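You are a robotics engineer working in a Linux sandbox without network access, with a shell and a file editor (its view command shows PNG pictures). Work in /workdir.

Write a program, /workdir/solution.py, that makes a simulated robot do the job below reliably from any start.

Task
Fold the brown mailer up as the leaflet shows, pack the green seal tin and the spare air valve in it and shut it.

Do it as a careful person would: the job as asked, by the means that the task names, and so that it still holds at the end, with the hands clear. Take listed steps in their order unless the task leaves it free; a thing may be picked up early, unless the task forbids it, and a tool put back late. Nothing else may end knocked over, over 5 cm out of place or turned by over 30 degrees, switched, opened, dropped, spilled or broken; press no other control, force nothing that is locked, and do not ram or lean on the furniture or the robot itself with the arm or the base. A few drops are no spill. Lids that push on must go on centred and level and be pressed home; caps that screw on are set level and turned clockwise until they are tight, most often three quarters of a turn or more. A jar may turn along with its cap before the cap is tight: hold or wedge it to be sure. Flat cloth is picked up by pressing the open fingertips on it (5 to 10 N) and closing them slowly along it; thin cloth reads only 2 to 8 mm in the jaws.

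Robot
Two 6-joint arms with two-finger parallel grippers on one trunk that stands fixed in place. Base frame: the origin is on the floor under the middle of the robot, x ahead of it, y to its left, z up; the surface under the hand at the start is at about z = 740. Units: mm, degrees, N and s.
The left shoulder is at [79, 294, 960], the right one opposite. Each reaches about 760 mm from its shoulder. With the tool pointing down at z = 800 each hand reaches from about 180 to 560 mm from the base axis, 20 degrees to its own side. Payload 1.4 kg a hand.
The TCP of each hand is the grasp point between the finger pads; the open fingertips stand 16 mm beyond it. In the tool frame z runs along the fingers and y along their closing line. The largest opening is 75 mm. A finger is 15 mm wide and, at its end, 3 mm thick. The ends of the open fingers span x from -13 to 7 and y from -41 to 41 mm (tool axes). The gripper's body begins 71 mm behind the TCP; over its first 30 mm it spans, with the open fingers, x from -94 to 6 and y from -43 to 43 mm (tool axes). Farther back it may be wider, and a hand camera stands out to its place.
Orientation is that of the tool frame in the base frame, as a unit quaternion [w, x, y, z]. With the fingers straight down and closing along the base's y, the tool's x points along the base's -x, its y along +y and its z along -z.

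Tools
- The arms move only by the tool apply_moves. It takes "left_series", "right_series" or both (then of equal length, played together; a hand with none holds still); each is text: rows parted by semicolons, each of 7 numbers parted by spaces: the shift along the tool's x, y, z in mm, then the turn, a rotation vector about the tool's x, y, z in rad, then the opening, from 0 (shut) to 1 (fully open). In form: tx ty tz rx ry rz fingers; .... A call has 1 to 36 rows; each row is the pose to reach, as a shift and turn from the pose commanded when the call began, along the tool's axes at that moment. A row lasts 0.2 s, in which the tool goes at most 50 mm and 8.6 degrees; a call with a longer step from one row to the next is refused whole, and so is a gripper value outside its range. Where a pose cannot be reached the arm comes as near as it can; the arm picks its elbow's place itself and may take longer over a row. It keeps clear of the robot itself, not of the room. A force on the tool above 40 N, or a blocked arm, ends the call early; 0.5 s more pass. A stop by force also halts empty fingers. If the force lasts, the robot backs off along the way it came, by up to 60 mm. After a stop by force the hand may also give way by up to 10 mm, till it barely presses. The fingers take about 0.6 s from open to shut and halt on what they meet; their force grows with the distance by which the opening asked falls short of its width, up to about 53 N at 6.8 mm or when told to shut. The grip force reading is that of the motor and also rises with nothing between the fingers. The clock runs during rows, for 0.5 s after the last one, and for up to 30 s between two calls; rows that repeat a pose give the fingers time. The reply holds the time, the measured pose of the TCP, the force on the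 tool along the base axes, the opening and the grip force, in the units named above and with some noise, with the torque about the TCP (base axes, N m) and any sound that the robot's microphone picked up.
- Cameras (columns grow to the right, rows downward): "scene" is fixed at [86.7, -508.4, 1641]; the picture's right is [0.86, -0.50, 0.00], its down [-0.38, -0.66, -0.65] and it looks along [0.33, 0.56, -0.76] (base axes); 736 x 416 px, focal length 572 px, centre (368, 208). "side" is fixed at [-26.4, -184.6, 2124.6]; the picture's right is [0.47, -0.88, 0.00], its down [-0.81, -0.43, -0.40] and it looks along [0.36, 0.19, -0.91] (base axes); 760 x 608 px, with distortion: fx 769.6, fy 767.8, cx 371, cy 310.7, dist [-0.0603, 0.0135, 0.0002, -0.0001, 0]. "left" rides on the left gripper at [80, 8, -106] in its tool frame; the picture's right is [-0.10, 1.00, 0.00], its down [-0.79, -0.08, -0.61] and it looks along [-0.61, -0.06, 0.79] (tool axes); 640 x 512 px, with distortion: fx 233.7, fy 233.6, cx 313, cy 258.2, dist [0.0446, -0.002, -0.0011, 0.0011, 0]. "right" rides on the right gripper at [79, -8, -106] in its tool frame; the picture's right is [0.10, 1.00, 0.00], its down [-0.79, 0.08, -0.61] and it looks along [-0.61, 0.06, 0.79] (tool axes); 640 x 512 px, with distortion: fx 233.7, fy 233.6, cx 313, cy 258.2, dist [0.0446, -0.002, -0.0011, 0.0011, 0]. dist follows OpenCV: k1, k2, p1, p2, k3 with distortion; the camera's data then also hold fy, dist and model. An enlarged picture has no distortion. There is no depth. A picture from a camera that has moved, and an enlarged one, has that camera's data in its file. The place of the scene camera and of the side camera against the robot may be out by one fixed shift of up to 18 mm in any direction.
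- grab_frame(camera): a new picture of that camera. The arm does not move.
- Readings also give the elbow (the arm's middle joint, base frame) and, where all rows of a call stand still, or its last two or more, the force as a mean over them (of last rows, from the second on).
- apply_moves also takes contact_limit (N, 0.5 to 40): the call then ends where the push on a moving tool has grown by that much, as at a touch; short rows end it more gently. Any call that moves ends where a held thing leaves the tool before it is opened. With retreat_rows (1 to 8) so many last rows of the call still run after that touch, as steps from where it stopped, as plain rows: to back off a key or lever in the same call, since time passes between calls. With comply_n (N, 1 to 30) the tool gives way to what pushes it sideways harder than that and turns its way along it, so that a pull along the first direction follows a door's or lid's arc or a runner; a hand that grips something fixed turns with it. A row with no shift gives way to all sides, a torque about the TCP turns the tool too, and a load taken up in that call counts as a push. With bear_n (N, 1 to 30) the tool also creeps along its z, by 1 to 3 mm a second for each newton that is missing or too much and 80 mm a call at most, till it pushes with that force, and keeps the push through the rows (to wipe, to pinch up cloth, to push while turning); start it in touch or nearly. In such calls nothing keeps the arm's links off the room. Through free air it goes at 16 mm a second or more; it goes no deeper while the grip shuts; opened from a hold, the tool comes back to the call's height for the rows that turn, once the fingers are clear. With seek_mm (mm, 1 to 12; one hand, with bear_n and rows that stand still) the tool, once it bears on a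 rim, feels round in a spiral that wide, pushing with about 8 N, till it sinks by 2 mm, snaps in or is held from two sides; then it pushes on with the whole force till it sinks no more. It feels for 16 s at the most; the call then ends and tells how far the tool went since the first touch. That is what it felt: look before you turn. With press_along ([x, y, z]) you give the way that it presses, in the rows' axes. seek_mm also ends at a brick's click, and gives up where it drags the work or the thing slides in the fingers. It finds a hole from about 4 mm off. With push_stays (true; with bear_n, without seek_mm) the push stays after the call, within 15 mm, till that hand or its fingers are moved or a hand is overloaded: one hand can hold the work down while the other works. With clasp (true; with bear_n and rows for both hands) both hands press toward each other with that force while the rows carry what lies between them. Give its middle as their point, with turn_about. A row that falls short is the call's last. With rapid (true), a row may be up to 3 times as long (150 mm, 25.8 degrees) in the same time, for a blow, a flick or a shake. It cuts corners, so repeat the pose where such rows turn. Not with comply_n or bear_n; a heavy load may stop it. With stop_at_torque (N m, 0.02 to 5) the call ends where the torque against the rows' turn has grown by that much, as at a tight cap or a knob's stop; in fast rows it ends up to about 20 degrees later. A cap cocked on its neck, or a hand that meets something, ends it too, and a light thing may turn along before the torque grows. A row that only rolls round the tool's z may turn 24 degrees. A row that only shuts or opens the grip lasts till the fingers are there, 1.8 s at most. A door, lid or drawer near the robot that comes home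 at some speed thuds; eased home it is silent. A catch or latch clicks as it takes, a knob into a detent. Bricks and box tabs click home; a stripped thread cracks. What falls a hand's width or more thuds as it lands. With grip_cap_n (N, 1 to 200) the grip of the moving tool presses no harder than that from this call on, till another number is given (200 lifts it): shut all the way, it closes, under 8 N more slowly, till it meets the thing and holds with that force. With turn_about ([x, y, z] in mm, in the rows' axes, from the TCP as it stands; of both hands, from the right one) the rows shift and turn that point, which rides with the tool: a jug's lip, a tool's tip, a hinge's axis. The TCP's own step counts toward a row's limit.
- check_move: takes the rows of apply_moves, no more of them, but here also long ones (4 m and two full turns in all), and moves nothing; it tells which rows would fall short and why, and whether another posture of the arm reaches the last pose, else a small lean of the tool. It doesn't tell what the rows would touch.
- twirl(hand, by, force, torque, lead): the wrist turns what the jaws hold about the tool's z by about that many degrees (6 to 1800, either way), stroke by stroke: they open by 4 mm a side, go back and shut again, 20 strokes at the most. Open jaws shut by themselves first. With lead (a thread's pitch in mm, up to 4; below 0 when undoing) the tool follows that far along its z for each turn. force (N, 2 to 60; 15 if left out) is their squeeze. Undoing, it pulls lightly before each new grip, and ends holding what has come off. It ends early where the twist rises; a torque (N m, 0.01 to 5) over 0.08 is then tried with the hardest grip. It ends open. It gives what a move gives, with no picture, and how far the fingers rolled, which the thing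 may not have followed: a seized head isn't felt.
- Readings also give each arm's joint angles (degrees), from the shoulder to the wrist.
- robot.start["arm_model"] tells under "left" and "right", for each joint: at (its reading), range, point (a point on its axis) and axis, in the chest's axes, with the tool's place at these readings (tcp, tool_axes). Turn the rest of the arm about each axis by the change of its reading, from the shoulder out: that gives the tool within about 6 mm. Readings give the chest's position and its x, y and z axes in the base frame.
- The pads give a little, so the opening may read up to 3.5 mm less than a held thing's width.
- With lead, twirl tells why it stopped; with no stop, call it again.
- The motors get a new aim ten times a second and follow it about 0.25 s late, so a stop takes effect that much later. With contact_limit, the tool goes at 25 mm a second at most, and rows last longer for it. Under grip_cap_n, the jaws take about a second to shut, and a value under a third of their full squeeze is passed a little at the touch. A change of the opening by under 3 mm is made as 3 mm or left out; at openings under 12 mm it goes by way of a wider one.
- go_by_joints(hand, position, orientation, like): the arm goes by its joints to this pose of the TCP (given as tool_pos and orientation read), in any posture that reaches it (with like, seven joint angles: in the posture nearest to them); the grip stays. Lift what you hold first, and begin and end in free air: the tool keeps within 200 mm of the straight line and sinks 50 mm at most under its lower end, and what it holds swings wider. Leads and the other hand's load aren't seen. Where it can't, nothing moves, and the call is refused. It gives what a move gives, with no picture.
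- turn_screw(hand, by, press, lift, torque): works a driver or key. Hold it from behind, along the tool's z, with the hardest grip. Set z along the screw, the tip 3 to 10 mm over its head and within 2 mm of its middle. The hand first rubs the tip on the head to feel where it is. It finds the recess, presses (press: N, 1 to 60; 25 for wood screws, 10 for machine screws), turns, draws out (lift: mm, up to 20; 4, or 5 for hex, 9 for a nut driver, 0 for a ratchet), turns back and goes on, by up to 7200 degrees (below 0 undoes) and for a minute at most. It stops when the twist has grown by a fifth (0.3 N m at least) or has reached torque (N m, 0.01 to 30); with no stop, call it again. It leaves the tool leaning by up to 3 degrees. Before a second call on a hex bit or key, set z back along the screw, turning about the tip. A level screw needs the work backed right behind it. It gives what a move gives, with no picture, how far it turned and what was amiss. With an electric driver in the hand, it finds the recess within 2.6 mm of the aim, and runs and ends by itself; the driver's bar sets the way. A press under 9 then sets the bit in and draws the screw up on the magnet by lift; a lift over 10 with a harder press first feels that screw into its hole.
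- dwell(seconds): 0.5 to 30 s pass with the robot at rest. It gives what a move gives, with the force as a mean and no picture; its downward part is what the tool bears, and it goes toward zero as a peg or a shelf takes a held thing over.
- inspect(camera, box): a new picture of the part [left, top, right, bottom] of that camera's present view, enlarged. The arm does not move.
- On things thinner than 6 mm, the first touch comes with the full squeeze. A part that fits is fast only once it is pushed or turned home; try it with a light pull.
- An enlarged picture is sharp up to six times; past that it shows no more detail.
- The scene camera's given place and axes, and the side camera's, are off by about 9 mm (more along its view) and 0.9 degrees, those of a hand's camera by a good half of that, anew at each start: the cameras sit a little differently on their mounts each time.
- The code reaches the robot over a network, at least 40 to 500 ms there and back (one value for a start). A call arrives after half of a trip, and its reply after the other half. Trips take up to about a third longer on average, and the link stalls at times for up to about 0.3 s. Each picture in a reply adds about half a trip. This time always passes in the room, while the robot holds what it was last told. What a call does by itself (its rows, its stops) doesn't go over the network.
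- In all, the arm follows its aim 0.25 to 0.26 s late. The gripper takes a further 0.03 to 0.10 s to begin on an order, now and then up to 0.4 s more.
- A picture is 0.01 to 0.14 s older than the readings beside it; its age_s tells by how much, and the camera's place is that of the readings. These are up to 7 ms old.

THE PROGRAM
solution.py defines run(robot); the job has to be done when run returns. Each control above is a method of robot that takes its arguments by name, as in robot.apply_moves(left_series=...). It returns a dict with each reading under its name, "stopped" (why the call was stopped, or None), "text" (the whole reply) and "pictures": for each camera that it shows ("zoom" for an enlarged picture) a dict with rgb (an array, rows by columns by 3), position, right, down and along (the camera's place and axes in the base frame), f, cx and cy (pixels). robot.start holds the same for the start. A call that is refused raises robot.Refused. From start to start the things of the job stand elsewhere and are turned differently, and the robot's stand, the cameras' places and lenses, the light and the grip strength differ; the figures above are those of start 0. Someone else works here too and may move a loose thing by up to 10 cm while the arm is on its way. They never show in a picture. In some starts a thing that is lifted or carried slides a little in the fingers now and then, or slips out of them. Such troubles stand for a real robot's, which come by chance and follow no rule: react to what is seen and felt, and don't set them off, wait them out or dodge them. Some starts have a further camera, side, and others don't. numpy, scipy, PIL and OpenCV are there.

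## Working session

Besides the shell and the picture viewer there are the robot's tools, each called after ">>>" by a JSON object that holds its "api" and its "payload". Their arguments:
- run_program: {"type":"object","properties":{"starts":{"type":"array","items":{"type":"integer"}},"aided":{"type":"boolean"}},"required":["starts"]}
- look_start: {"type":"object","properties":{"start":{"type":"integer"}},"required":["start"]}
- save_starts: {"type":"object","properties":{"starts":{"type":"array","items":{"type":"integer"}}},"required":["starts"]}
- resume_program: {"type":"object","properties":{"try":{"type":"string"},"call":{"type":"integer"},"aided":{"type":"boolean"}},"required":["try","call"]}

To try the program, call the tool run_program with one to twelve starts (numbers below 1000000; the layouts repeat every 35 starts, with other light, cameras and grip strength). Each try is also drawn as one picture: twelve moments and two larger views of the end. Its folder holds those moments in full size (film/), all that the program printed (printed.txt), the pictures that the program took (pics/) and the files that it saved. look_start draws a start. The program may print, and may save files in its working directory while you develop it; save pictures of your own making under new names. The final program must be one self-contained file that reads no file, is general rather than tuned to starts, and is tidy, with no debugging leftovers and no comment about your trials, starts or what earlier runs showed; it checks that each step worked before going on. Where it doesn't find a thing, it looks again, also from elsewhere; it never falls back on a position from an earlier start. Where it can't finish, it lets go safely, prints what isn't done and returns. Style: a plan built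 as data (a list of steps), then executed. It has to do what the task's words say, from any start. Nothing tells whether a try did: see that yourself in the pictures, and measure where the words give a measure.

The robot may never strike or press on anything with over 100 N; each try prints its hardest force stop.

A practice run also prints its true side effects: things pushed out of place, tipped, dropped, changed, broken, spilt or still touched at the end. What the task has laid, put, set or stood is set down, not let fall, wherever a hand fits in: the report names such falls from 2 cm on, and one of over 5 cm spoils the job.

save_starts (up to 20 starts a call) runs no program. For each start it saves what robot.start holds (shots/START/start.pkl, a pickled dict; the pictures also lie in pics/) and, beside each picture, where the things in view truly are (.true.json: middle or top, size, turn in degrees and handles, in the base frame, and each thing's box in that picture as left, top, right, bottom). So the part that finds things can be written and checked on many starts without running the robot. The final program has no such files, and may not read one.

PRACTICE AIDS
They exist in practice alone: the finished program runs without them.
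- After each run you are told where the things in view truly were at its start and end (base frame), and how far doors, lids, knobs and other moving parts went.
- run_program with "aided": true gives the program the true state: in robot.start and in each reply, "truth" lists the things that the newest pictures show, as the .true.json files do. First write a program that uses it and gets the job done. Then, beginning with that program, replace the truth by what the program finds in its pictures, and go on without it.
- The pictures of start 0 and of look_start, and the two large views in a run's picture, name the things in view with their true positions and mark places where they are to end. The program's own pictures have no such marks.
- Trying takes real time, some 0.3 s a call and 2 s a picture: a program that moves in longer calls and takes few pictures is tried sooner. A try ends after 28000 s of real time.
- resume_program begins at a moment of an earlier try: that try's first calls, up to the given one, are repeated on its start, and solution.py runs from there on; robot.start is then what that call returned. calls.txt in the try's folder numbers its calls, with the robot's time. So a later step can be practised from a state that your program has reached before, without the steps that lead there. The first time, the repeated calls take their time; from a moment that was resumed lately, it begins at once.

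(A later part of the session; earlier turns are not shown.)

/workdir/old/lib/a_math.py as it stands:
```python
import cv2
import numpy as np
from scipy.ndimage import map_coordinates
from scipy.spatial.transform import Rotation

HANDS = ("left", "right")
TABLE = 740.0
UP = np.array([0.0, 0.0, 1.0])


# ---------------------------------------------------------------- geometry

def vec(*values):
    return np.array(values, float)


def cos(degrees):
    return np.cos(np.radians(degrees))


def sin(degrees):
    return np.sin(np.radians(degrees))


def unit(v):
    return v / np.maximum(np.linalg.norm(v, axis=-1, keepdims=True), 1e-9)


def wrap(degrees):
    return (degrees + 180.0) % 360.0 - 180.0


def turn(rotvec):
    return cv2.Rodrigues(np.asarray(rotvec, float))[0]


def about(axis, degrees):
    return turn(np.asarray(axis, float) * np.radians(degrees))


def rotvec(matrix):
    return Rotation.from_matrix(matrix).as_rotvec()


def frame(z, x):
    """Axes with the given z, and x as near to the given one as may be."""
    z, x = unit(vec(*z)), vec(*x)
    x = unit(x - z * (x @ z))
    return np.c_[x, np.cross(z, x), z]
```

```bash
cd /workdir && cut -c1-200 runs/079_start17/log.txt | head -90
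```

```text
 228  435 == 8 raise the right side
 247  468  loc lift_side:1486 [429  17 -91] err [-1.6  0.8  1.2] front=76 LFE=81 LBE=78 RFE=77 RBE=75 RO=43(+1)  mis 0.05 0.3s 
 247  468 == 9 roll the right side in and lock it
 249  468  loc lock_first_side:1554 [429  17 -91] err [-1.5  0.8  1.2] front=76 LFE=81 LBE=78 RFE=77 RBE=75 RO=43(+1)  mis 0.05 0.4s 
 258  486  loc erect_back:1543 [434  16 -89] err [-2.5 -0.6  0.8] front=77 LFE=80 LBE=78 back=79(-0) RFE=77  mis 0.01 0.3s 
 261  488  loc erect_back:1547 [434  16 -89] err [-2.1 -0.3  0.8] front=77 LFE=80 LBE=78 back=79(-1) RFE=77  mis 0.01 0.4s 
 270  500  loc erect_back:1543 [435  15 -89] err [-3.2 -0.3  0.6] front=77 LFE=80 LBE=80 back=93(+0) RFE=77  mis 0.01 0.3s 
 272  504    roll_side:1494: l [-99   9  47] F[-2 -1 10] g0 r [248 -35 164] F[-3 -4 -1] g0 RO=43 RT=1 RI=1 LO=0 LT=-0 LI=0 front=77
 274  508    roll_side:1495: l [-99   9  47] F[-1  0 11] g0 r [190 -21  39] F[ 0 -3  4] g0 RO=37 RT=1 RI=1 LO=0 LT=-0 LI=0 front=77
 276  511    roll_side:1496: l [-102    9   47] F[-8  0 12] g0 r [117 -21  77] F[ 6  3 -3] g40 RO=80 RT=-12 RI=-14 LO=6 LT=-0 LI=0 front=77
 278  515    roll_side:1497: l [-104   10   44] F[-9  2 12] g0 r [ 96 -24  46] F[ 7 -1  3] g45 RO=78 RT=-19 RI=-2 LO=17 LT=0 LI=0 front=75
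 280  515    FITFAIL the mailer is not in view
 280  515  loc roll_side:1503 [430  29 -98] err [  1.8 -14.3   9.6] front=75 LFE=80 LBE=91(-9) LO=17(-17) back=93 RFE=86 RBE=89 RO=78(+11) RT=-19(+89) tilt 17 mis 9.00 0.2s BAD
 280  515 PRINT roll the right side in and lock it: the mailer does not look as it should
 287  529  loc lock_first_side:1554 [ 416   79 -104] err [-2.6 -0.1  0.1] front=69 LFE=67(+15) LBE=76 LO=14 RFE=77(+12) RO=44(+47) RT=-11(+82)  mis 0.02 0.4s BAD
 296  544  loc erect_back:1543 [ 417   78 -104] err [-3.4  0.5 -0.1] front=69 LFE=67 LBE=78 back=93(+0) RT=-11  mis 0.02 0.3s 
 298  549    roll_side:1494: l [-97   4  45] F[0 0 8] g0 r [245 -41 161] F[-1  3  0] g0 RO=44 RT=-11 RI=1 LO=1 LT=1 LI=1 front=69
 300  552    roll_side:1495: l [-97   4  45] F[1 0 7] g0 r [178 -24  39] F[ 1 -2  5] g0 RO=39 RT=-11 RI=1 LO=1 LT=1 LI=1 front=69
 302  556    roll_side:1496: l [-99   4  44] F[-2  1  9] g0 r [102 -26  84] F[ 6 -3  3] g40 RO=90 RT=-7 RI=3 LO=6 LT=1 LI=1 front=69
 304  559    roll_side:1497: l [-98   5  45] F[-1  2  7] g0 r [ 66 -34  61] F[ 8 -3 10] g43 RO=90 RT=63 RI=18 LO=7 LT=1 LI=1 front=69
 306  559  loc roll_side:1503 [ 408  110 -118] err [-5.  -0.6  0.7] LFE=67 LBE=109(-24) LO=7 back=92 RFE=96 RBE=90 RO=90 RI=18(+12) RT=65  mis 0.01 0.3s 
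 308  565    roll_side:1504: l [-74   6  44] F[0 1 8] g0 r [ 81 -27  42] F[-2  1  6] g20 RO=90 RT=58 RI=97 LO=7 LT=1 LI=1 front=69
 310  568    click_side:1513: l [-74   6  44] F[-1  0  8] g0 r [ 82 -23  40] F[ 6 -2  8] g21 RO=90 RT=58 RI=100 LO=7 LT=1 LI=1 front=68
 312  570    click_side:1515: l [-74   6  44] F[-1  1  8] g0 r [ 87 -23  40] F[ 5 -1  8] g8 RO=90 RT=58 RI=122 LO=7 LT=1 LI=1 front=68
 314  572    click_side:1516: l [-74   6  44] F[-1  0  8] g0 r [ 86 -23  40] F[-1 -2  8] g10 RO=90 RT=55 RI=122 LO=7 LT=1 LI=1 front=68
 316  575    click_side:1519: l [-74   6  44] F[0 0 7] g0 r [ 87 -23  32] F[ 2 -2 23] g10 RO=90 RT=55 RI=122 LO=7 LT=1 LI=1 front=67
 318  577    click_side:1519: l [-74   6  44] F[-1  1  8] g0 r [ 90 -24  21] F[ 0  0 24] g11 RO=90 RT=56 RI=122 LO=7 LT=1 LI=1 front=67
 320  580    click_side:1525: l [-74   4  44] F[0 0 8] g0 r [ 85 -24  38] F[ 0  1 -4] g19 RO=90 RT=46 RI=119 LO=7 LT=1 LI=1 front=67
 322  582    click_side:1515: l [-73   2  44] F[ 0 -1  9] g0 r [ 94 -21  38] F[2 2 1] g8 RO=90 RT=55 RI=124 LO=7 LT=1 LI=1 front=67
 324  584    click_side:1516: l [-73   2  44] F[-2  0  8] g0 r [ 93 -20  38] F[5 1 0] g9 RO=90 RT=56 RI=123 LO=7 LT=1 LI=1 front=67
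 326  586    click_side:1519: l [-73   1  44] F[ 1 -1  8] g0 r [ 97 -21  29] F[-1 -1 17] g9 RO=90 RT=57 RI=122 LO=7 LT=1 LI=1 front=66
 328  588    click_side:1519: l [-73   1  43] F[ 0 -1  8] g0 r [101 -22  22] F[ 4  0 28] g9 RO=90 RT=58 RI=122 LO=7 LT=1 LI=1 front=66
 330  590    click_side:1525: l [-73   1  44] F[-1 -1  9] g0 r [ 88 -23  35] F[-1  1 -5] g20 RO=90 RT=46 RI=118 LO=7 LT=1 LI=1 front=66
 332  593    click_side:1515: l [-73   1  44] F[-1 -1  8] g0 r [ 95 -22  35] F[-6  2 -5] g8 RO=90 RT=56 RI=124 LO=7 LT=1 LI=1 front=66
 334  595    click_side:1516: l [-73   1  44] F[ 0 -1  8] g0 r [ 95 -22  35] F[-6  2 -5] g9 RO=90 RT=56 RI=123 LO=7 LT=1 LI=1 front=66
 336  597    click_side:1519: l [-73   1  43] F[ 0 -1  8] g0 r [ 97 -23  25] F[-3  3 10] g9 RO=90 RT=58 RI=122 LO=7 LT=1 LI=1 front=66
 338  599    click_side:1519: l [-73   1  43] F[-1 -1  8] g0 r [ 99 -24  21] F[ 2  0 26] g9 RO=90 RT=58 RI=122 LO=7 LT=1 LI=1 front=66
 340  602    click_side:1525: l [-73   1  43] F[-1 -1  9] g0 r [ 89 -25  36] F[-2  2 -4] g20 RO=90 RT=46 RI=118 LO=7 LT=1 LI=1 front=66
 342  608    click_side:1526: l [-73   0  43] F[-1 -1  8] g0 r [150 -30  92] F[-5  0 -3] g70 RO=83 RT=42 RI=79 LO=8 LT=1 LI=1 front=66
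 342  608 PRINT roll the right side in and lock it: the side wall's tab has not clicked
 349  620  loc lock_first_side:1554 [451  74 -92] err [-1.5  0.   0. ] front=65 LFE=65 LBE=78(+27) LO=6 RFE=77(+12) RO=51(+1) RI=74(-8) RT=37  mis 0.07 0.4s 
 358  635  loc erect_back:1543 [456  73 -92] err [-3.6 -0.1  0.5] front=65 LFE=65 LBE=80 back=93(+1) RFE=77 RBE=88  mis 0.01 0.3s 
 360  639    roll_side:1499: l [-99   6  45] F[ 0 -1  8] g0 r [150 -20  84] F[ 0 -5  2] g72 RO=48 RT=37 RI=74 LO=1 LT=0 LI=1 front=65
 362  645    roll_side:1500: l [-100    7   45] F[0 0 8] g0 r [ 78 -25  55] F[ 0  1 -3] g44 RO=76 RT=34 RI=84 LO=6 LT=0 LI=1 front=65
 364  645  loc roll_side:1503 [454  81 -95] err [-4.7  0.7  0.4] LFE=65 LBE=89(-11) LO=6 back=92 RFE=82 RBE=89 RO=76(+13) RI=83(-53) RT=34(+36)  mis 0.01 0.3s 
 366  649    roll_side:1504: l [-94   5  42] F[0 1 9] g0 r [ 60 -12  50] F[ 8 -4 11] g35 RO=86 RT=-10 RI=128 LO=6 LT=0 LI=1 front=66
 368  651    click_side:1513: l [-94   5  41] F[-1  0  8] g0 r [64 -7 47] F[ 2 -9 19] g32 RO=87 RT=-7 RI=132 LO=6 LT=0 LI=1 front=65
 370  653    click_side:1515: l [-99   1  31] F[ 1 -1  4] g0 r [74 -5 41] F[ 1 -5  8] g12 RO=90 RT=46 RI=127 LO=-3 LT=0 LI=1 front=66
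 372  655    click_side:1516: l [-99   1  31] F[0 0 3] g0 r [77 -4 40] F[-6  1  8] g10 RO=90 RT=53 RI=122 LO=0 LT=-0 LI=1 front=66
 374  657    click_side:1519: l [-99   1  31] F[-1  1  3] g0 r [79 -6 33] F[-1 -5 24] g10 RO=90 RT=54 RI=122 LO=3 LT=-0 LI=1 front=65
 376  659    click_side:1519: l [-99   1  31] F[0 0 2] g0 r [81 -7 18] F[-3  0 20] g10 RO=90 RT=56 RI=122 LO=2 LT=-0 LI=1 front=65
 378  662    click_side:1525: l [-99   1  30] F[-1 -1  2] g0 r [ 88 -11  35] F[ 0  1 -2] g19 RO=90 RT=45 RI=122 LO=4 LT=-0 LI=1 front=65
 380  664    click_side:1515: l [-99   1  30] F[-1 -1  1] g0 r [ 91 -11  35] F[ 1 -2  0] g8 RO=90 RT=56 RI=123 LO=-2 LT=-1 LI=1 front=65
 382  666    click_side:1516: l [-99   1  30] F[ 0 -1  2] g0 r [ 92 -10  35] F[ 2 -2  0] g9 RO=90 RT=57 RI=122 LO=-1 LT=-1 LI=1 front=65
 384  668    click_side:1519: l [-99   0  30] F[ 0 -1  0] g0 r [ 94 -15  20] F[ 0 -1  8] g9 RO=90 RT=57 RI=122 LO=2 LT=-1 LI=1 front=65
 386  670    click_side:1519: l [-99   0  29] F[-1 -1  1] g0 r [ 97 -16  15] F[ 0  0 23] g9 RO=90 RT=58 RI=122 LO=3 LT=-1 LI=1 front=65
 388  673    click_side:1525: l [-99   0  29] F[1 0 1] g0 r [ 92 -12  35] F[-5  5 -3] g20 RO=90 RT=46 RI=121 LO=4 LT=-1 LI=1 front=65
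 390  675    click_side:1515: l [-99   0  29] F[0 0 2] g0 r [ 94 -12  35] F[-3  1  0] g8 RO=90 RT=56 RI=123 LO=-4 LT=1 LI=1 front=65
 392  677    click_side:1516: l [-99   0  29] F[0 0 0] g0 r [ 93 -12  35] F[-3  3 -1] g8 RO=90 RT=57 RI=122 LO=-3 LT=1 LI=1 front=65
 394  679    click_side:1519: l [-99   0  29] F[0 0 1] g0 r [ 97 -15  20] F[1 0 8] g9 RO=90 RT=57 RI=122 LO=2 LT=-2 LI=1 front=65
 396  681    click_side:1519: l [-99   0  29] F[ 0 -1  1] g0 r [ 98 -17  14] F[ 0  0 21] g9 RO=90 RT=58 RI=122 LO=2 LT=-2 LI=1 front=65
 398  684    click_side:1525: l [-99   0  29] F[ 0 -1  0] g0 r [ 90 -11  34] F[ 0  1 -4] g20 RO=90 RT=46 RI=120 LO=3 LT=-1 LI=1 front=65
 400  689    click_side:1526: l [-99   0  29] F[-1 -1  1] g0 r [150 -21  94] F[-3  5 -4] g70 RO=52 RT=28 RI=78 LO=3 LT=-1 LI=1 front=65
 400  689 PRINT roll the right side in and lock it: the side wall's tab has not clicked
 404  696 PRINT NOT DONE 9 roll the right side in and lock it
```

```bash
cd /workdir; ls; wc -l lib/*.py; cat lib/a_math.py lib/b_arm.py
```

```text
L.py
calib.py
clear.py
col.py
dry.py
ed.py
env.py
feas.py
fingerfit.py
fingerfit2.py
fit2.py
geo.py
lib
mk.py
old
pics
plan.py
rect.py
rooms.pkl
runs
sh.py
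sheet.py
shots
solution.py
src
start0
summ.py
t1.py
t2.py
t3.py
t4.py
top.py
v
x
   88 lib/a_math.py
  252 lib/b_arm.py
  160 lib/c_view.py
  175 lib/d_mailer.py
  132 lib/dev.py
   68 lib/e_eyes.py
  121 lib/f_poses.py
   87 lib/g_room.py
  721 lib/h_job.py
   54 lib/i_plan.py
 1858 total
"""Folds a flat mailer into a box with two arms, packs a tin and a valve in it and shuts it."""
from dataclasses import dataclass

import cv2
import numpy as np
from scipy.ndimage import map_coordinates
from scipy.optimize import least_squares
from scipy.spatial.transform import Rotation

LEFT, RIGHT = HANDS = ("left", "right")
SIDE = {LEFT: -1, RIGHT: 1}
OTHER = {LEFT: RIGHT, RIGHT: LEFT}
TIN, VALVE = "tin", "valve"
SIZE = {TIN: np.array([53.0, 53.0]), VALVE: np.array([31.0, 68.0])}
TABLE = 740.0
UP = np.array([0.0, 0.0, 1.0])


class Failed(Exception):
    """A step has not had its effect."""


def require(condition, complaint):
    if not condition:
        raise Failed(complaint)


# ---------------------------------------------------------------- geometry (mm, degrees)

def vec(*values):
    return np.array(values, float)


def cos(degrees):
    return np.cos(np.radians(degrees))


def sin(degrees):
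    return np.sin(np.radians(degrees))


def heading(v):
    return np.degrees(np.arctan2(v[1], v[0]))


def level(degrees):
    return vec(cos(degrees), sin(degrees), 0)


def unit(v):
    return v / np.maximum(np.linalg.norm(v, axis=-1, keepdims=True), 1e-9)


def wrap(degrees):
    return (degrees + 180.0) % 360.0 - 180.0


def turn(rotvec):
    return cv2.Rodrigues(np.asarray(rotvec, float))[0]


def about(axis, degrees):
    return turn(np.asarray(axis, float) * np.radians(degrees))


def rotvec(matrix):
    return Rotation.from_matrix(matrix).as_rotvec()


def frame(z, x):
    """Axes with the given z, and x as near to the given one as may be."""
    z, x = unit(vec(*z)), vec(*x)
    x = unit(x - z * (x @ z))
    return np.c_[x, np.cross(z, x), z]


def refine(residuals, x, mean, spread, scale, rounds=3):
    """Robust Gauss-Newton steps under a Gaussian prior; gives the estimate and its information."""
    prior = np.diag(spread ** -2.0)
    for _ in range(rounds):
        r = residuals(x)
        J = np.array([(residuals(x + 0.01 * e) - r) / 0.01 for e in np.eye(len(x))]).T
        weight = 1 / (scale ** 2 + r ** 2)
        information = J.T @ (J * weight[:, None]) + prior
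        x = x - np.linalg.solve(information, J.T @ (weight * r) + prior @ (x - mean))
    return x, information


# ---------------------------------------------------------------- the arms

UPPER_ARM, FOREARM, WRIST_LINK, SHOULDER_OFFSET, ELBOW_BEND = 264.0, 252.2, 74.1, 20.0, 13.8
WRIST_IN_TOOL = vec(-44, 0, -166.2)
TIP = vec(-1, 0, 16)
JOINT_LOW, JOINT_HIGH = vec(-140, -80, 20, -86, -84, -115), vec(140, 116, 170, 86, 84, 115)
FRICTION_LAG = vec(0.0, 0.35, 0.35, 0.75, 0.65, 0.7)
STIFFNESS = vec(300, 200, 200, 17, 17, 12)
# Joint offsets (degrees), give of shoulder, elbow and wrist under weight, tool offset (mm).
CALIBRATION_SPREAD = vec(1, 1.5, 1.5, 2.5, 2.5, 3, 0.3, 0.6, 0.8, 1.5, 1.5, 1.5)


class Arm:
    """Kinematics of one arm, with what is known of its errors. Joint angles are in degrees."""

    def __init__(self, hand):
        self.hand = hand
        self.shoulder = vec(60, -300 * SIDE[hand], 960)
        self.calibration = np.zeros(len(CALIBRATION_SPREAD))
        self.mount = np.zeros(6)
        self.command = None
        self.adrift = False
        self.aim = None
        self.of = TIP
        self.push = np.zeros(3)
        self.opening = 1.0
        self.lead = np.zeros(6)
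        self.trim = np.zeros(6)

    def solve(self, p, R):
        w = p + R @ WRIST_IN_TOOL - self.shoulder
        yaw = heading(w)
        out, across, z = level(yaw), level(yaw + 90), R[:, 2]
        lean = np.degrees(np.arctan2(z @ out, z[2])) % 360
        side = np.degrees(np.arcsin(np.clip(z @ across, -1, 1)))
        r, h = w @ out - SHOULDER_OFFSET - WRIST_LINK * sin(lean), w[2] - WRIST_LINK * cos(lean)
        bend = (r * r + h * h - UPPER_ARM ** 2 - FOREARM ** 2) / (2 * UPPER_ARM * FOREARM)
        elbow = np.degrees(np.arccos(np.clip(bend, -1, 1)))
        lift = np.degrees(np.arctan2(r, h) - np.arctan2(FOREARM * sin(elbow), UPPER_ARM + FOREARM * cos(elbow)))
        x = out * cos(lean) - UP * sin(lean)
        roll = np.degrees(np.arctan2(R[:, 0] @ np.cross(z, x), R[:, 0] @ x))
        return vec(yaw, lift, elbow + ELBOW_BEND, lean - lift - elbow - ELBOW_BEND, side, roll)

    def chain(self, q):
        """The places of shoulder, elbow, forearm's end and wrist, and the tool's axes."""
        out, across = level(q[0]), level(q[0] + 90)
        points, lean = [self.shoulder + SHOULDER_OFFSET * out], q[1] + q[2] + q[3]
        for length, angle in ((UPPER_ARM, q[1]), (FOREARM, q[1] + q[2] - ELBOW_BEND), (WRIST_LINK, lean)):
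            points.append(points[-1] + length * (out * sin(angle) + UP * cos(angle)))
        z = (out * sin(lean) + UP * cos(lean)) * cos(q[4]) + across * sin(q[4])
        x = out * cos(lean) - UP * sin(lean)
        x = x * cos(q[5]) + np.cross(z, x) * sin(q[5])
        return np.array(points), np.c_[x, np.cross(z, x), z]

    def forward(self, q):
        points, R = self.chain(q)
        return points[3] - R @ WRIST_IN_TOOL, R

    def error(self, q, calibration):
        points, R = self.chain(q)
        reach = (np.r_[points, [points[3] + 56 * R[:, 2]]] @ level(q[0])) / 100
        load = [sum(mass * (reach[at] - reach[joint]) for at, mass in ((1, 1.0), (2, 0.8), (4, 1.0)) if at > joint)
                for joint in range(3)]
        return calibration[:6] + np.r_[0, calibration[6:9] * (load - vec(10, 4, 0)), 0, 0]

    def true_pose(self, q, calibration=None):
        """Where the tool really is when the motors read q."""
        calibration = self.calibration if calibration is None else calibration
        p, R = self.forward(q + self.error(q, calibration))
        return p + R @ calibration[9:], R

    def motors(self, p, R):
        """The motor readings at which the tool really is at this pose."""
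        q = self.solve(p - R @ self.calibration[9:], R)
        return q - self.error(q - self.calibration[:6], self.calibration)

    def strain(self, q, push, of):
        """How far the soft joints must be sent beyond q for a point of the tool to push with this force."""
        if not push.any():
            return np.zeros(6)
        tips = np.array([p + R @ of for p, R in map(self.forward, [q, *(q + 0.1 * np.eye(6))])])
        torque = (tips[1:] - tips[0]) @ push / 1000 / np.radians(0.1)
        return np.degrees(torque / STIFFNESS)


class Pose:
    """A tool pose in the base frame, the fingers' opening in mm (None keeps it) and the fingertip's push in N."""

    def __init__(self, point, axes, gap=None, of=TIP, push=(0, 0, 0)):
        self.p, self.R, self.gap, self.of, self.push = point - axes @ of, axes, gap, of, vec(*push)

    def at(self, of):
        return self.p + self.R @ of

    @property
    def tip(self):
        return self.at(self.of)

    def moved(self, shift=(0, 0, 0), gap=None, push=(0, 0, 0)):
        return Pose(self.tip + shift, self.R, self.gap if gap is None else gap, self.of, push)

    def turned(self, centre, rotation, gap=None, push=(0, 0, 0)):
        return Pose(centre + rotation @ (self.tip - centre), rotation @ self.R, gap, self.of, push)


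class Body:
    """Moves both arms through true poses and keeps their readings."""

    def __init__(self, robot):
        self.robot = robot
        self.arms = {hand: Arm(hand) for hand in HANDS}
        self.reply = robot.start
        self.clicks = 0
        for hand, arm in self.arms.items():
            arm.opening = self.gap(hand) / 75
            self.resync(hand)

    def reading(self, hand):
        w, x, y, z = self.reply[hand + "_orientation"]
        return vec(*self.reply[hand + "_tool_pos"]), Rotation.from_quat([x, y, z, w]).as_matrix()

    def joints(self, hand):
        return self.arms[hand].solve(*self.reading(hand))

    def pose(self, hand):
        arm = self.arms[hand]
        p, R = arm.true_pose(self.joints(hand))
        return Pose(p + R @ arm.of, R, of=arm.of)

    def aimed(self, hand):
        arm = self.arms[hand]
        p, R = arm.true_pose(arm.aim)
        return Pose(p + R @ arm.of, R, of=arm.of, push=arm.push)

    def lag(self, hand):
        """How far the fingertip stands from where it was sent."""
        return self.pose(hand).tip - self.aimed(hand).tip

    def gap(self, hand):
        return self.reply[hand + "_finger_gap"]

    def resync(self, hand):
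        arm = self.arms[hand]
        arm.command, arm.aim = self.reading(hand), self.joints(hand)
        arm.lead, arm.push = np.zeros(6), np.zeros(3)

    def jump(self, hand, pose):
        """Goes to a pose in free air by the joints, which also fixes the commanded pose."""
        arm = self.arms[hand]
        q = arm.motors(pose.p, pose.R)
        p, R = arm.forward(q)
        x, y, z, w = Rotation.from_matrix(R).as_quat()
        self.take(self.robot.go_by_joints(hand=hand, position=[float(v) for v in p],
                                          orientation=[float(v) for v in (w, x, y, z)]))
        arm.command, arm.aim, arm.lead, arm.push, arm.adrift = (p, R), q, np.zeros(6), np.zeros(3), False

    def rows(self, paths, step, swing):
        """Cuts the paths into rows of joint angles and openings, played together."""
        now = {hand: (self.aimed(hand), self.arms[hand].opening) for hand in paths}
        rows = {hand: [] for hand in paths}
        for i in range(max(map(len, paths.values()))):
            legs, count = {}, 1
            for hand, path in paths.items():
                (a, opening), b, arm = now[hand], path[min(i, len(path) - 1)], self.arms[hand]
                qa, qb = arm.motors(a.p, a.R), arm.motors(b.p, b.R)
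                turned = rotvec(a.R.T @ b.R)
                way, angle = np.linalg.norm(b.tip - a.at(b.of)), np.degrees(np.linalg.norm(turned))
                if swing:
                    stations = [arm.forward(qa + f * (qb - qa)) for f in np.linspace(0, 1, 7)]
                    way = 6 * max(np.linalg.norm(v[0] - u[0]) for u, v in zip(stations, stations[1:]))
                    angle = 6 * np.degrees(max(np.linalg.norm(rotvec(u[1].T @ v[1])) for u, v in zip(stations, stations[1:])))
                change = np.linalg.norm(b.push - a.push)
                count = max(count, int(np.ceil(max(way / step, angle / 6.5, change / (4 + step / 4)))))
                now[hand] = b, opening if b.gap is None else b.gap / 75
                legs[hand] = a, b, qa, qb, turned, opening
            for hand, (a, b, qa, qb, turned, opening) in legs.items():
                for f in np.arange(1, count + 1) / count:
                    at = Pose(a.at(b.of) + f * (b.tip - a.at(b.of)), a.R @ turn(f * turned), of=b.of)
                    p, R = at.p, at.R
                    if swing:
                        p, R = self.arms[hand].true_pose(qa + f * (qb - qa))
                        p = p + UP * max(0, (at.tip - p - R @ b.of)[2])
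                    q = self.arms[hand].motors(p, R)
                    rows[hand].append((q, opening + f * (now[hand][1] - opening), a.push + f * (b.push - a.push), b.of))
        return rows

    def move(self, paths, step=25, swing=False, hold=0, **options):
        """Leads the fingertips along straight lines or, with swing, by the joints but no lower than those lines."""
        paths = {hand: path if isinstance(path, list) else [path] for hand, path in paths.items()}
        for hand in paths:
            if swing and self.arms[hand].adrift:
                self.jump(hand, self.pose(hand))
        rows = {hand: row + row[-1:] * hold for hand, row in self.rows(paths, step, swing).items()}
        sent = {}
        for hand, row in rows.items():
            arm, sent[hand] = self.arms[hand], []
            before, lead = arm.aim, arm.lead
            for q, opening, push, arm.of in row:
                lead = np.clip(lead + 3 * (q - before), -FRICTION_LAG, FRICTION_LAG)
                sent[hand].append((arm.forward(q + lead + arm.trim + arm.strain(q, push, arm.of)), opening, q, lead, push))
                before = q
        self.play(sent, options)

    def play(self, sent, options):
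        while any(sent.values()):
            count = min(36, *map(len, sent.values()))
            for hand, row in sent.items():
                R0 = self.arms[hand].command[1]
                count = min([count] + [i for i in range(1, count) if np.trace(R0.T @ row[i][0][1]) < -0.6])
            series = {}
            for hand, row in sent.items():
                p0, R0 = self.arms[hand].command
                lines, last = [], (p0, R0)
                for (p, R), opening, *_ in row[:count]:
                    shift, turned = p - last[0], rotvec(last[1].T @ R)
                    part = min(1, 49 / (np.linalg.norm(shift) + 1e-9), 0.148 / (np.linalg.norm(turned) + 1e-9))
                    last = last[0] + part * shift, last[1] @ turn(part * turned)
                    numbers = *(R0.T @ (last[0] - p0)), *rotvec(R0.T @ last[1]), np.clip(opening, 0, 1)
                    lines.append(" ".join(f"{v:.5f}" for v in numbers))
                series[hand + "_series"] = "; ".join(lines)
                arm = self.arms[hand]
                arm.command, (_, arm.opening, arm.aim, arm.lead, arm.push) = last, row[count - 1]
            self.take(self.robot.apply_moves(**series, **options))
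            for hand in sent:
                self.arms[hand].adrift |= hand + " hand out of reach" in self.reply["text"]
            stopped = self.reply["stopped"]
            if stopped:
                for hand in sent:
                    self.resync(hand)
                require("held thing" in stopped, stopped)
                count = max(1, min(count, int(stopped.split("row ")[1].split()[0])))
            sent = {hand: row[count:] for hand, row in sent.items()}

    def take(self, reply):
        self.reply = reply
        self.clicks += any("heard" in line and "click" in line for line in reply["text"].splitlines())

    def wait(self, seconds):
        self.take(self.robot.dwell(seconds=seconds))

    def settle(self, *hands, within=1.0):
        """Trims the commands till the free fingertips stand where they were sent."""
        for _ in range(4):
            off = [hand for hand in hands if np.linalg.norm(self.lag(hand)) > within]
            if not off:
                return
            for hand in off:
                arm = self.arms[hand]
                arm.trim = np.clip(arm.trim + 0.9 * (arm.aim - self.joints(hand)), -3, 3)
            self.move({hand: self.aimed(hand) for hand in off})
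```

```bash
cd /workdir; cat lib/d_mailer.py lib/f_poses.py
```

```text
# ---------------------------------------------------------------- the mailer
# Its frame: origin on the table under the middle of the base, x to its right, y toward the lid.

BOARD = 3.0
BACK_CREASE, FRONT_CREASE, LID_CREASE = vec(0, 51.5, 1.5), vec(0, -51.5, 1.5), vec(0, 51.5, 62.5)
BLANK_MIDDLE, BLANK_RADIUS = vec(0, 35, 0), 240.0
CAMERA_SPREAD = vec(0.8, 0.8, 0.8, 0.25, 0.25, 0.25)


def blank_panels():
    """Name -> (parent, point on the crease, axis of folding up, outline in the flat blank)."""
    def both(half):
        return half + [(-x, y) for x, y in half[::-1]]

    panels = {
        "base": (None, (0, 51.5), (-1, 0), both([(93.3, -51.5), (93.3, 51.5)])),
        "front": ("base", (0, -51.5), (-1, 0), both([(4, -103), (9, -107), (10.7, -112.8), (91, -112.8), (91, -51.5)])),
        "back": ("base", (0, 51.5), (1, 0), both([(91, 51.5), (91, 113.4)])),
        "lid": ("back", (0, 112.5), (1, 0), both([(83, 112.5), (83, 213.6)])),
        "flap": ("lid", (0, 212), (1, 0), both([(77.8, 212), (77.8, 249), (75.3, 258.6), (67.8, 265.8), (58, 268.4)])),
    }
    ear = [(90, 55.2), (134.5, 55.2), (138, 58.7), (138, 95.2), (113.6, 109.3), (90, 110.8)]
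    wing = [(82, 116.5), (91.5, 117.6), (101, 120.7), (110, 127.4), (121, 139.3), (134.6, 158.8), (134.6, 188.5), (82, 207.3)]
    for hand, s in SIDE.items():
        for name, parent, hinge, outline in (
                ("front ear", "front", 90, [(x, -y) for x, y in ear]),
                ("back ear", "back", 90, ear),
                ("wing", "lid", 82, wing),
                ("outer", "base", 93.3, [(93.3, -53.2), (155, -53.2), (155, 53.2), (93.3, 53.2)]),
                ("top", hand + " outer", 154.4, [(154.4, -48.8), (161.1, -48.8), (161.1, 48.8), (154.4, 48.8)]),
                ("inner", hand + " top", 161.1, [(161.1, -48.6), (221, -46.1), (221, 46.1), (161.1, 48.6)])):
            panels[f"{hand} {name}"] = parent, (s * hinge, 0), (0, -s), [(s * x, y) for x, y in outline]
    return panels


def panel_rim(outline, step=5.0):
    """Rows of point and tangent round both faces of a panel."""
    corners = np.c_[vec(*outline), np.zeros(len(outline))]
    rows = [np.r_[a + f * (b - a), unit(b - a)] for a, b in zip(corners, np.roll(corners, -1, 0))
            for f in np.linspace(0, 1, max(1, int(np.linalg.norm(b - a) / step)), endpoint=False)]
    return np.array([rows + vec(0, 0, z, 0, 0, 0) for z in (-BOARD / 2, BOARD / 2)])


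PANELS = blank_panels()
RIMS = {name: panel_rim(panel[3]) for name, panel in PANELS.items()}


class Mailer:
    """Where the mailer lies and how far each crease is folded. While tipped, it lies on its back wall."""

    def __init__(self, place, angles=None, tipped=False):
        self.place, self.tipped = vec(*place), tipped
        self.angles = {**dict.fromkeys(PANELS, 0.0), **(angles or {})}

    def changed(self, values, names=()):
        return Mailer(values[:3], {**self.angles, **dict(zip(names, values[3:]))}, self.tipped)

    @property
    def axes(self):
        return about(UP, self.place[2])

    def point(self, local):
        return vec(*self.place[:2], TABLE) + self.axes @ local

    def local(self, point):
        return (point - self.point((0, 0, 0))) @ self.axes

    def tool(self, hand, point, along, camera, gap=None, push=(0, 0, 0), of=TIP):
        """A tool pose from the fingertip's place, the fingers' direction and the camera's side; mirrored for the left."""
        mirror = vec(SIDE[hand], 1, 1)
        axes = self.axes @ frame(mirror * along, mirror * camera)
        return Pose(self.point(mirror * point), axes, gap, of, self.axes @ (mirror * push))

    def rims(self):
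        """For each panel, the points and tangents round its faces in the base frame."""
        frames, rims = {None: (self.axes, self.point((0, 0, BOARD / 2)))}, []
        angles = {**self.angles, "base": self.angles["back"] * self.tipped}
        for name, (parent, hinge, axis, _) in PANELS.items():
            (R, p), hinge, fold = frames[parent], vec(*hinge, 0), about((*axis, 0), angles[name])
            R, p = frames[name] = R @ fold, p + R @ (hinge - fold @ hinge)
            rims.append(np.concatenate([p + RIMS[name][..., :3] @ R.T, RIMS[name][..., 3:] @ R.T], -1))
        return rims

    def outline(self):
        rows = np.concatenate([rim.reshape(-1, 6) for rim in self.rims()])
        return rows[:, :3], rows[:, 3:]

    def silhouette(self, shape, project):
        mask, rims = np.zeros(shape, np.uint8), self.rims()
        pixels = np.int32(np.round(8 * project(np.concatenate([rim.reshape(-1, 6)[:, :3] for rim in rims]))))
        for faces in np.split(pixels, np.cumsum([2 * rim.shape[1] for rim in rims])[:-1]):
            cv2.fillConvexPoly(mask, cv2.convexHull(faces), 1, shift=3)
        return mask

    def agreement(self, views):
        return sum(float((view.evidence * self.silhouette(view.card.shape, view.project)).sum()) for view in views)


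def match_blank(evidence, yaws):
    """The flat blank that best explains a map of the table, and which share of it is seen."""
    half, best = int((BLANK_RADIUS + 90) / CELL), (-np.inf, None)
    padded = np.pad(np.float32(evidence), half)
    for yaw in yaws:
        inside = Mailer((0, 0, yaw)).silhouette((2 * half + 1,) * 2, lambda points: points[:, :2] / CELL + half)
        template = np.float32(2.0 * inside - cv2.dilate(inside, np.ones((21, 21))))
        _, score, _, (column, row) = cv2.minMaxLoc(cv2.matchTemplate(padded, template, cv2.TM_CCORR))
        if score / inside.sum() > best[0]:
            best = score / inside.sum(), Mailer((MAP_X[column], MAP_Y[row], wrap(yaw)))
    return best[1], best[0]


def find_edges(view, mailer, place, reach):
    """Which outline points lie on the silhouette, with their outward normals and where the picture has them."""
    uv, normals = view.normals(*mailer.outline(), place)
    mask = mailer.silhouette(view.card.shape, lambda points: view.project(points, place))
    index, uv, normals = np.tile(np.arange(len(uv)), 2), np.r_[uv, uv], np.r_[normals, -normals]
    free = (sample(mask, uv + 1.8 * normals) < 0.1) & (sample(mask, uv + 5 * normals) < 0.1)
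    index, uv, normals = index[free], uv[free], normals[free]
    offsets = np.arange(-reach - 3, reach + 3.1, 0.5)
    spots = uv[:, None] + normals[:, None] * offsets[:, None]
    warmth, tint, light = (sample(image, spots) for image in (view.warmth, view.tint, view.light))
    background = (tint[:, 12:] < -0.06) | ((tint[:, 12:] < 0.05) & (light[:, 12:] > 110))
    contrast = (warmth[:, 5:-7] - warmth[:, 7:-5]) * (tint[:, 2:-10] > 0.07) * background
    shift, found = peaks(contrast * np.exp(-(offsets[6:-6] / reach) ** 2 / 2), offsets[6:-6], 4)
    return index[found], normals[found], (uv + normals * shift[:, None])[found]


def fit_camera(view, mailer):
    """The camera's true place against the mailer, with its information; None where the edges don't fit."""
    change, points = np.zeros(6), mailer.outline()[0]
    for reach in (22, 13, 7, 4, 3):
        index, normals, seen = find_edges(view, mailer, displaced(view.place, change), reach)
        if len(index) < 60:
            return None

        def residuals(x):
            return ((view.project(points[index], displaced(view.place, x)) - seen) * normals).sum(1)

        change, information = refine(residuals, change, 0, vec(30, 30, 30, 10, 10, 10), reach / 6)
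    return (displaced(view.place, change), information) if np.median(abs(residuals(change))) < 0.5 else None


def fit_mailer(views, guess, loose):
    """The mailer as the pictures show it. The loose creases may be far from the guess, the others a little."""
    names = [*loose, *(name for name, angle in guess.angles.items() if angle and name not in loose)]
    x = np.r_[guess.place, [guess.angles[name] for name in names]]
    spread = np.r_[15, 15, 8, np.full(len(loose), 30), np.full(len(names) - len(loose), 4)]
    start = x.copy()
    for scale in (0.5, 0.25, 0.1):
        for i in range(3 + len(loose)):
            trials = [x + step * scale * spread[i] * np.eye(len(x))[i] for step in (0, -1, 1, -2, 2, -3, 3, -4, 4)]
            x = max(trials, key=lambda y: guess.changed(y, names).agreement(views) - 15 * np.sum(((y - start) / spread) ** 2))
    count = len(x)
    start, x = (np.r_[y, np.zeros(6 * len(views))] for y in (start, x))
    spread = np.r_[spread, np.tile(CAMERA_SPREAD, len(views))]
    for reach in (10, 6, 4, 3):
        def places(y):
            return [displaced(view.place, change) for view, change in zip(views, y[count:].reshape(-1, 6))]

        edges = [find_edges(view, guess.changed(x, names), place, reach) for view, place in zip(views, places(x))]

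        def residuals(y):
            points = guess.changed(y, names).outline()[0]
            return np.concatenate([((view.project(points[index], place) - seen) * normals).sum(1) / 3
                                   for view, place, (index, normals, seen) in zip(views, places(y), edges)])

        require(sum(len(index) for index, _, _ in edges) > 50, "the mailer is not in view")
        x, information = refine(residuals, x, start, spread, reach / 6, 2)
    mailer = guess.changed(x, names)
    masks = [mailer.silhouette(view.card.shape, lambda p: view.project(p, place)) > 0 for view, place in zip(views, places(x))]
    wrong, right = (sum(getattr(view, kind)[mask].sum() for view, mask in zip(views, masks)) for kind in ("table", "card"))
    mailer.misfit, mailer.sigma, mailer.changes = wrong / (right + 1), dict(zip(names, np.sqrt(np.diag(np.linalg.inv(information)))[3:])), x[count:].reshape(-1, 6)
    return mailer


# ---------------------------------------------------------------- poses of the hands
# Those that take a hand are written for the right one and mirrored for the left.

X_AXIS = vec(1, 0, 0)
PACKING_LEAN = 26


def pointing(point, camera, lean, gap=None, push=(0, 0, 0)):
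    """Fingers down, leaning toward the camera, which stands at this heading from them."""
    side = level(camera)
    return Pose(point, frame(-side * sin(lean) - UP * cos(lean), side), gap, push=push)


def lookout(hand, m):
    """Open fingers that point at the mailer from the hand's own side."""
    s, (x, y) = SIDE[hand], np.clip(m.place[:2], (410, -240), (460, 60))
    return Pose(vec(x - 95, y - 170 * s, TABLE + 150), frame((0.35, 0.55 * s, -0.75), (-0.5, -0.8 * s, 0)), 75)


def calibration_tour(hand, x, y):
    s = -SIDE[hand]
    for ahead, aside, height, yaw, inward, forward in (
            (0, 20, 110, 0, 0, 0), (0, 40, 50, -45, 0, 0), (-20, 40, 50, 0, 35, 0), (0, 20, 50, 90, 30, 0),
            (0, 40, 50, 60, 0, 0), (20, 40, 50, 0, -5, 35), (-60, 70, 50, 20, -15, -5), (-30, 90, 60, -10, 50, 10)):
        axes = about(X_AXIS, -s * inward) @ about((0, 1, 0), -forward) @ about(UP, -s * yaw) @ np.diag([-1.0, 1, -1])
        yield Pose(vec(np.clip(x, 350, 410) + ahead, s * (aside + max(s * y, -20)), TABLE + height), axes, 75)


def back_pin(m, height, press=0, y=92, lean=52):
    """A shut fingertip that pins the back wall to the table."""
    return m.tool(RIGHT, (15, y, height), (-0.25, -sin(lean), -cos(lean)), X_AXIS, 0, (0, -press / 8, -press), vec(-1, 3, 16))


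def lifter(m, y, height, pitch=-3, inward=0, press=0, lean=0):
    """A shut fingertip at the blank's front edge."""
    along = (-sin(lean), sin(pitch) * cos(lean), -cos(pitch) * cos(lean))
    return m.tool(RIGHT, (25, y, height), along, X_AXIS, 0, (0, inward, -press), vec(-1, -3, 16))


def lifter_on_arc(m, angle, radius=164.3, pitch=-3, radial=0, along=0, lean=0, floor=-2):
    """The same fingertip on its way round the back crease."""
    return lifter(m, BACK_CREASE[1] - radius * cos(angle), floor + radius * sin(angle), pitch,
                  radial * cos(angle) + along * sin(angle), radial * sin(angle) - along * cos(angle), lean)


def front_grip(m, hand, angle, gap=None, press=0, up=33, x=20, lean=44, tipped=0):
    """Jaws on the front wall, which stands at this angle to the table."""
    rise = vec(0, -cos(angle), sin(angle))
    foot = BACK_CREASE + vec(x, -103 * cos(tipped), 103 * sin(tipped))
    return m.tool(hand, foot + up * rise, -rise * cos(lean) - X_AXIS * sin(lean), X_AXIS, gap, (0, 0, -press))


def leaning(m, hand, point, outward, forward, camera, gap=0, push=(0, 0, 0)):
    along = (-np.tan(np.radians(outward)), np.tan(np.radians(forward)), -1)
    return m.tool(hand, point, along, level(camera), gap, push)


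def ear_pusher(m, hand, end, angle, forward, camera, radius, height, force=0):
    """A shut fingertip behind the front (end -1) or back (end 1) ear, folded so far."""
    point = (90 + radius * cos(angle) + 8 * sin(angle), end * (51.5 - radius * sin(angle) + 8 * cos(angle)), height)
    return leaning(m, hand, point, 48, forward, camera, push=force * vec(-sin(angle), -end * cos(angle), 0))


def straddle(m, hand, x, height, outward=0, gap=0, push=(0, 0, 0), forward=30, y=-16):
    """Jaws across a side wall, placed by the inner fingertip."""
    pose = leaning(m, hand, (x, y, height), outward, forward, -90, gap, push)
    across = pose.R[:, 1] * np.sign(pose.R[:, 1] @ m.axes[:, 0] * SIDE[hand])
    return pose.moved(across * gap / 2, push=pose.push)


def side_raiser(m, hand, angle, outward, gap, force=1.5):
    """The inner fingertip under the side flap, raised so far."""
    radius = np.interp(angle, (10, 50), (108, 92))
    x, height = 93.3 + radius * cos(angle) + 4 * sin(angle), 1.5 + radius * sin(angle) - 4 * cos(angle)
    return straddle(m, hand, x, height, outward, gap, force * vec(-sin(angle), 0, cos(angle)))


def side_roller(m, hand, angle, outward, gap, force=3):
    """The inner fingertip on the inner wall, rolled so far over the outer one."""
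    centre = vec(np.interp(angle, (0, 180), (93.3, 86.6)), np.interp(angle, (0, 90, 180), (63, 66, 63)))
    x, height = centre + 33 * vec(-sin(angle), cos(angle)) + 2.5 * vec(cos(angle), sin(angle))
    return straddle(m, hand, x, height, outward, gap, -force * vec(cos(angle), 0, sin(angle)))


def side_grip(m, hand, height, gap=0, press=0, forward=32, y=-16):
    """Jaws centred on a standing side wall."""
    return straddle(m, hand, 90 - gap / 2, height, 0, gap, (0, 0, -press), forward, y)


def ear_rail(m, hand, back, shift=(0, 0, 0), push=(0, 0, 0)):
    """The shut fingers' slanted side across the top of a back ear; pressed down, it erects the back wall."""
    point = BACK_CREASE + about(X_AXIS, back - 90) @ (97, -37, 50) + shift
    return m.tool(hand, point, (-sin(53), 0.05, -cos(53)), (0, -0.3, 1), 0, push, vec(-23, 0, -5))


def packer(m, hand, x, y, height):
    """Jaws that carry a thing over or into the box."""
    return m.tool(hand, (x, y, height), (0, sin(PACKING_LEAN), -cos(PACKING_LEAN)), (0, -1, 0))


def lid_grip(m, hand, flap, up, x, lean, gap=None, press=0):
    """Jaws on the tuck flap, folded so far, over the upright lid; below the crease they hold the lid too."""
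    rise = vec(0, -sin(flap), cos(flap))
    return m.tool(hand, LID_CREASE + vec(x, 0, 99.5) + up * rise, -rise * cos(lean) - X_AXIS * sin(lean), X_AXIS, gap, (0, 0, -press))


def wing_pusher(m, hand, angle, radius=32, behind=7, up=62, force=0):
    """A shut fingertip behind a wing of the upright lid, folded so far."""
    point = LID_CREASE + vec(82 + radius * cos(angle) + behind * sin(angle), behind * cos(angle) - radius * sin(angle), up)
    return m.tool(hand, point, (-sin(58), 0, -cos(58)), (0, -0.3, 1), 0, force * vec(-sin(angle), -cos(angle), 0))


def roof_grip(m, hand, lid, flap, gap=None, above=0, press=0):
    """Upright jaws over the flap's crease, the front fingertip on the flap and the other on the lid."""
    tip = LID_CREASE + 99.5 * vec(0, -sin(lid), cos(lid)) + 38 * vec(0, -sin(lid + flap), cos(lid + flap))
    tip = tip + (2 + above) * vec(0, cos(lid + flap), sin(lid + flap))
    if gap is None:
        gap = ((LID_CREASE - tip) @ vec(0, cos(lid), sin(lid)) + BOARD / 2) / cos(lid)
    return m.tool(hand, tip + vec(5, gap / 2, 0), (-sin(32), 0, -cos(32)), X_AXIS, gap, (0, 0, -press), vec(6, 0, 16))
```

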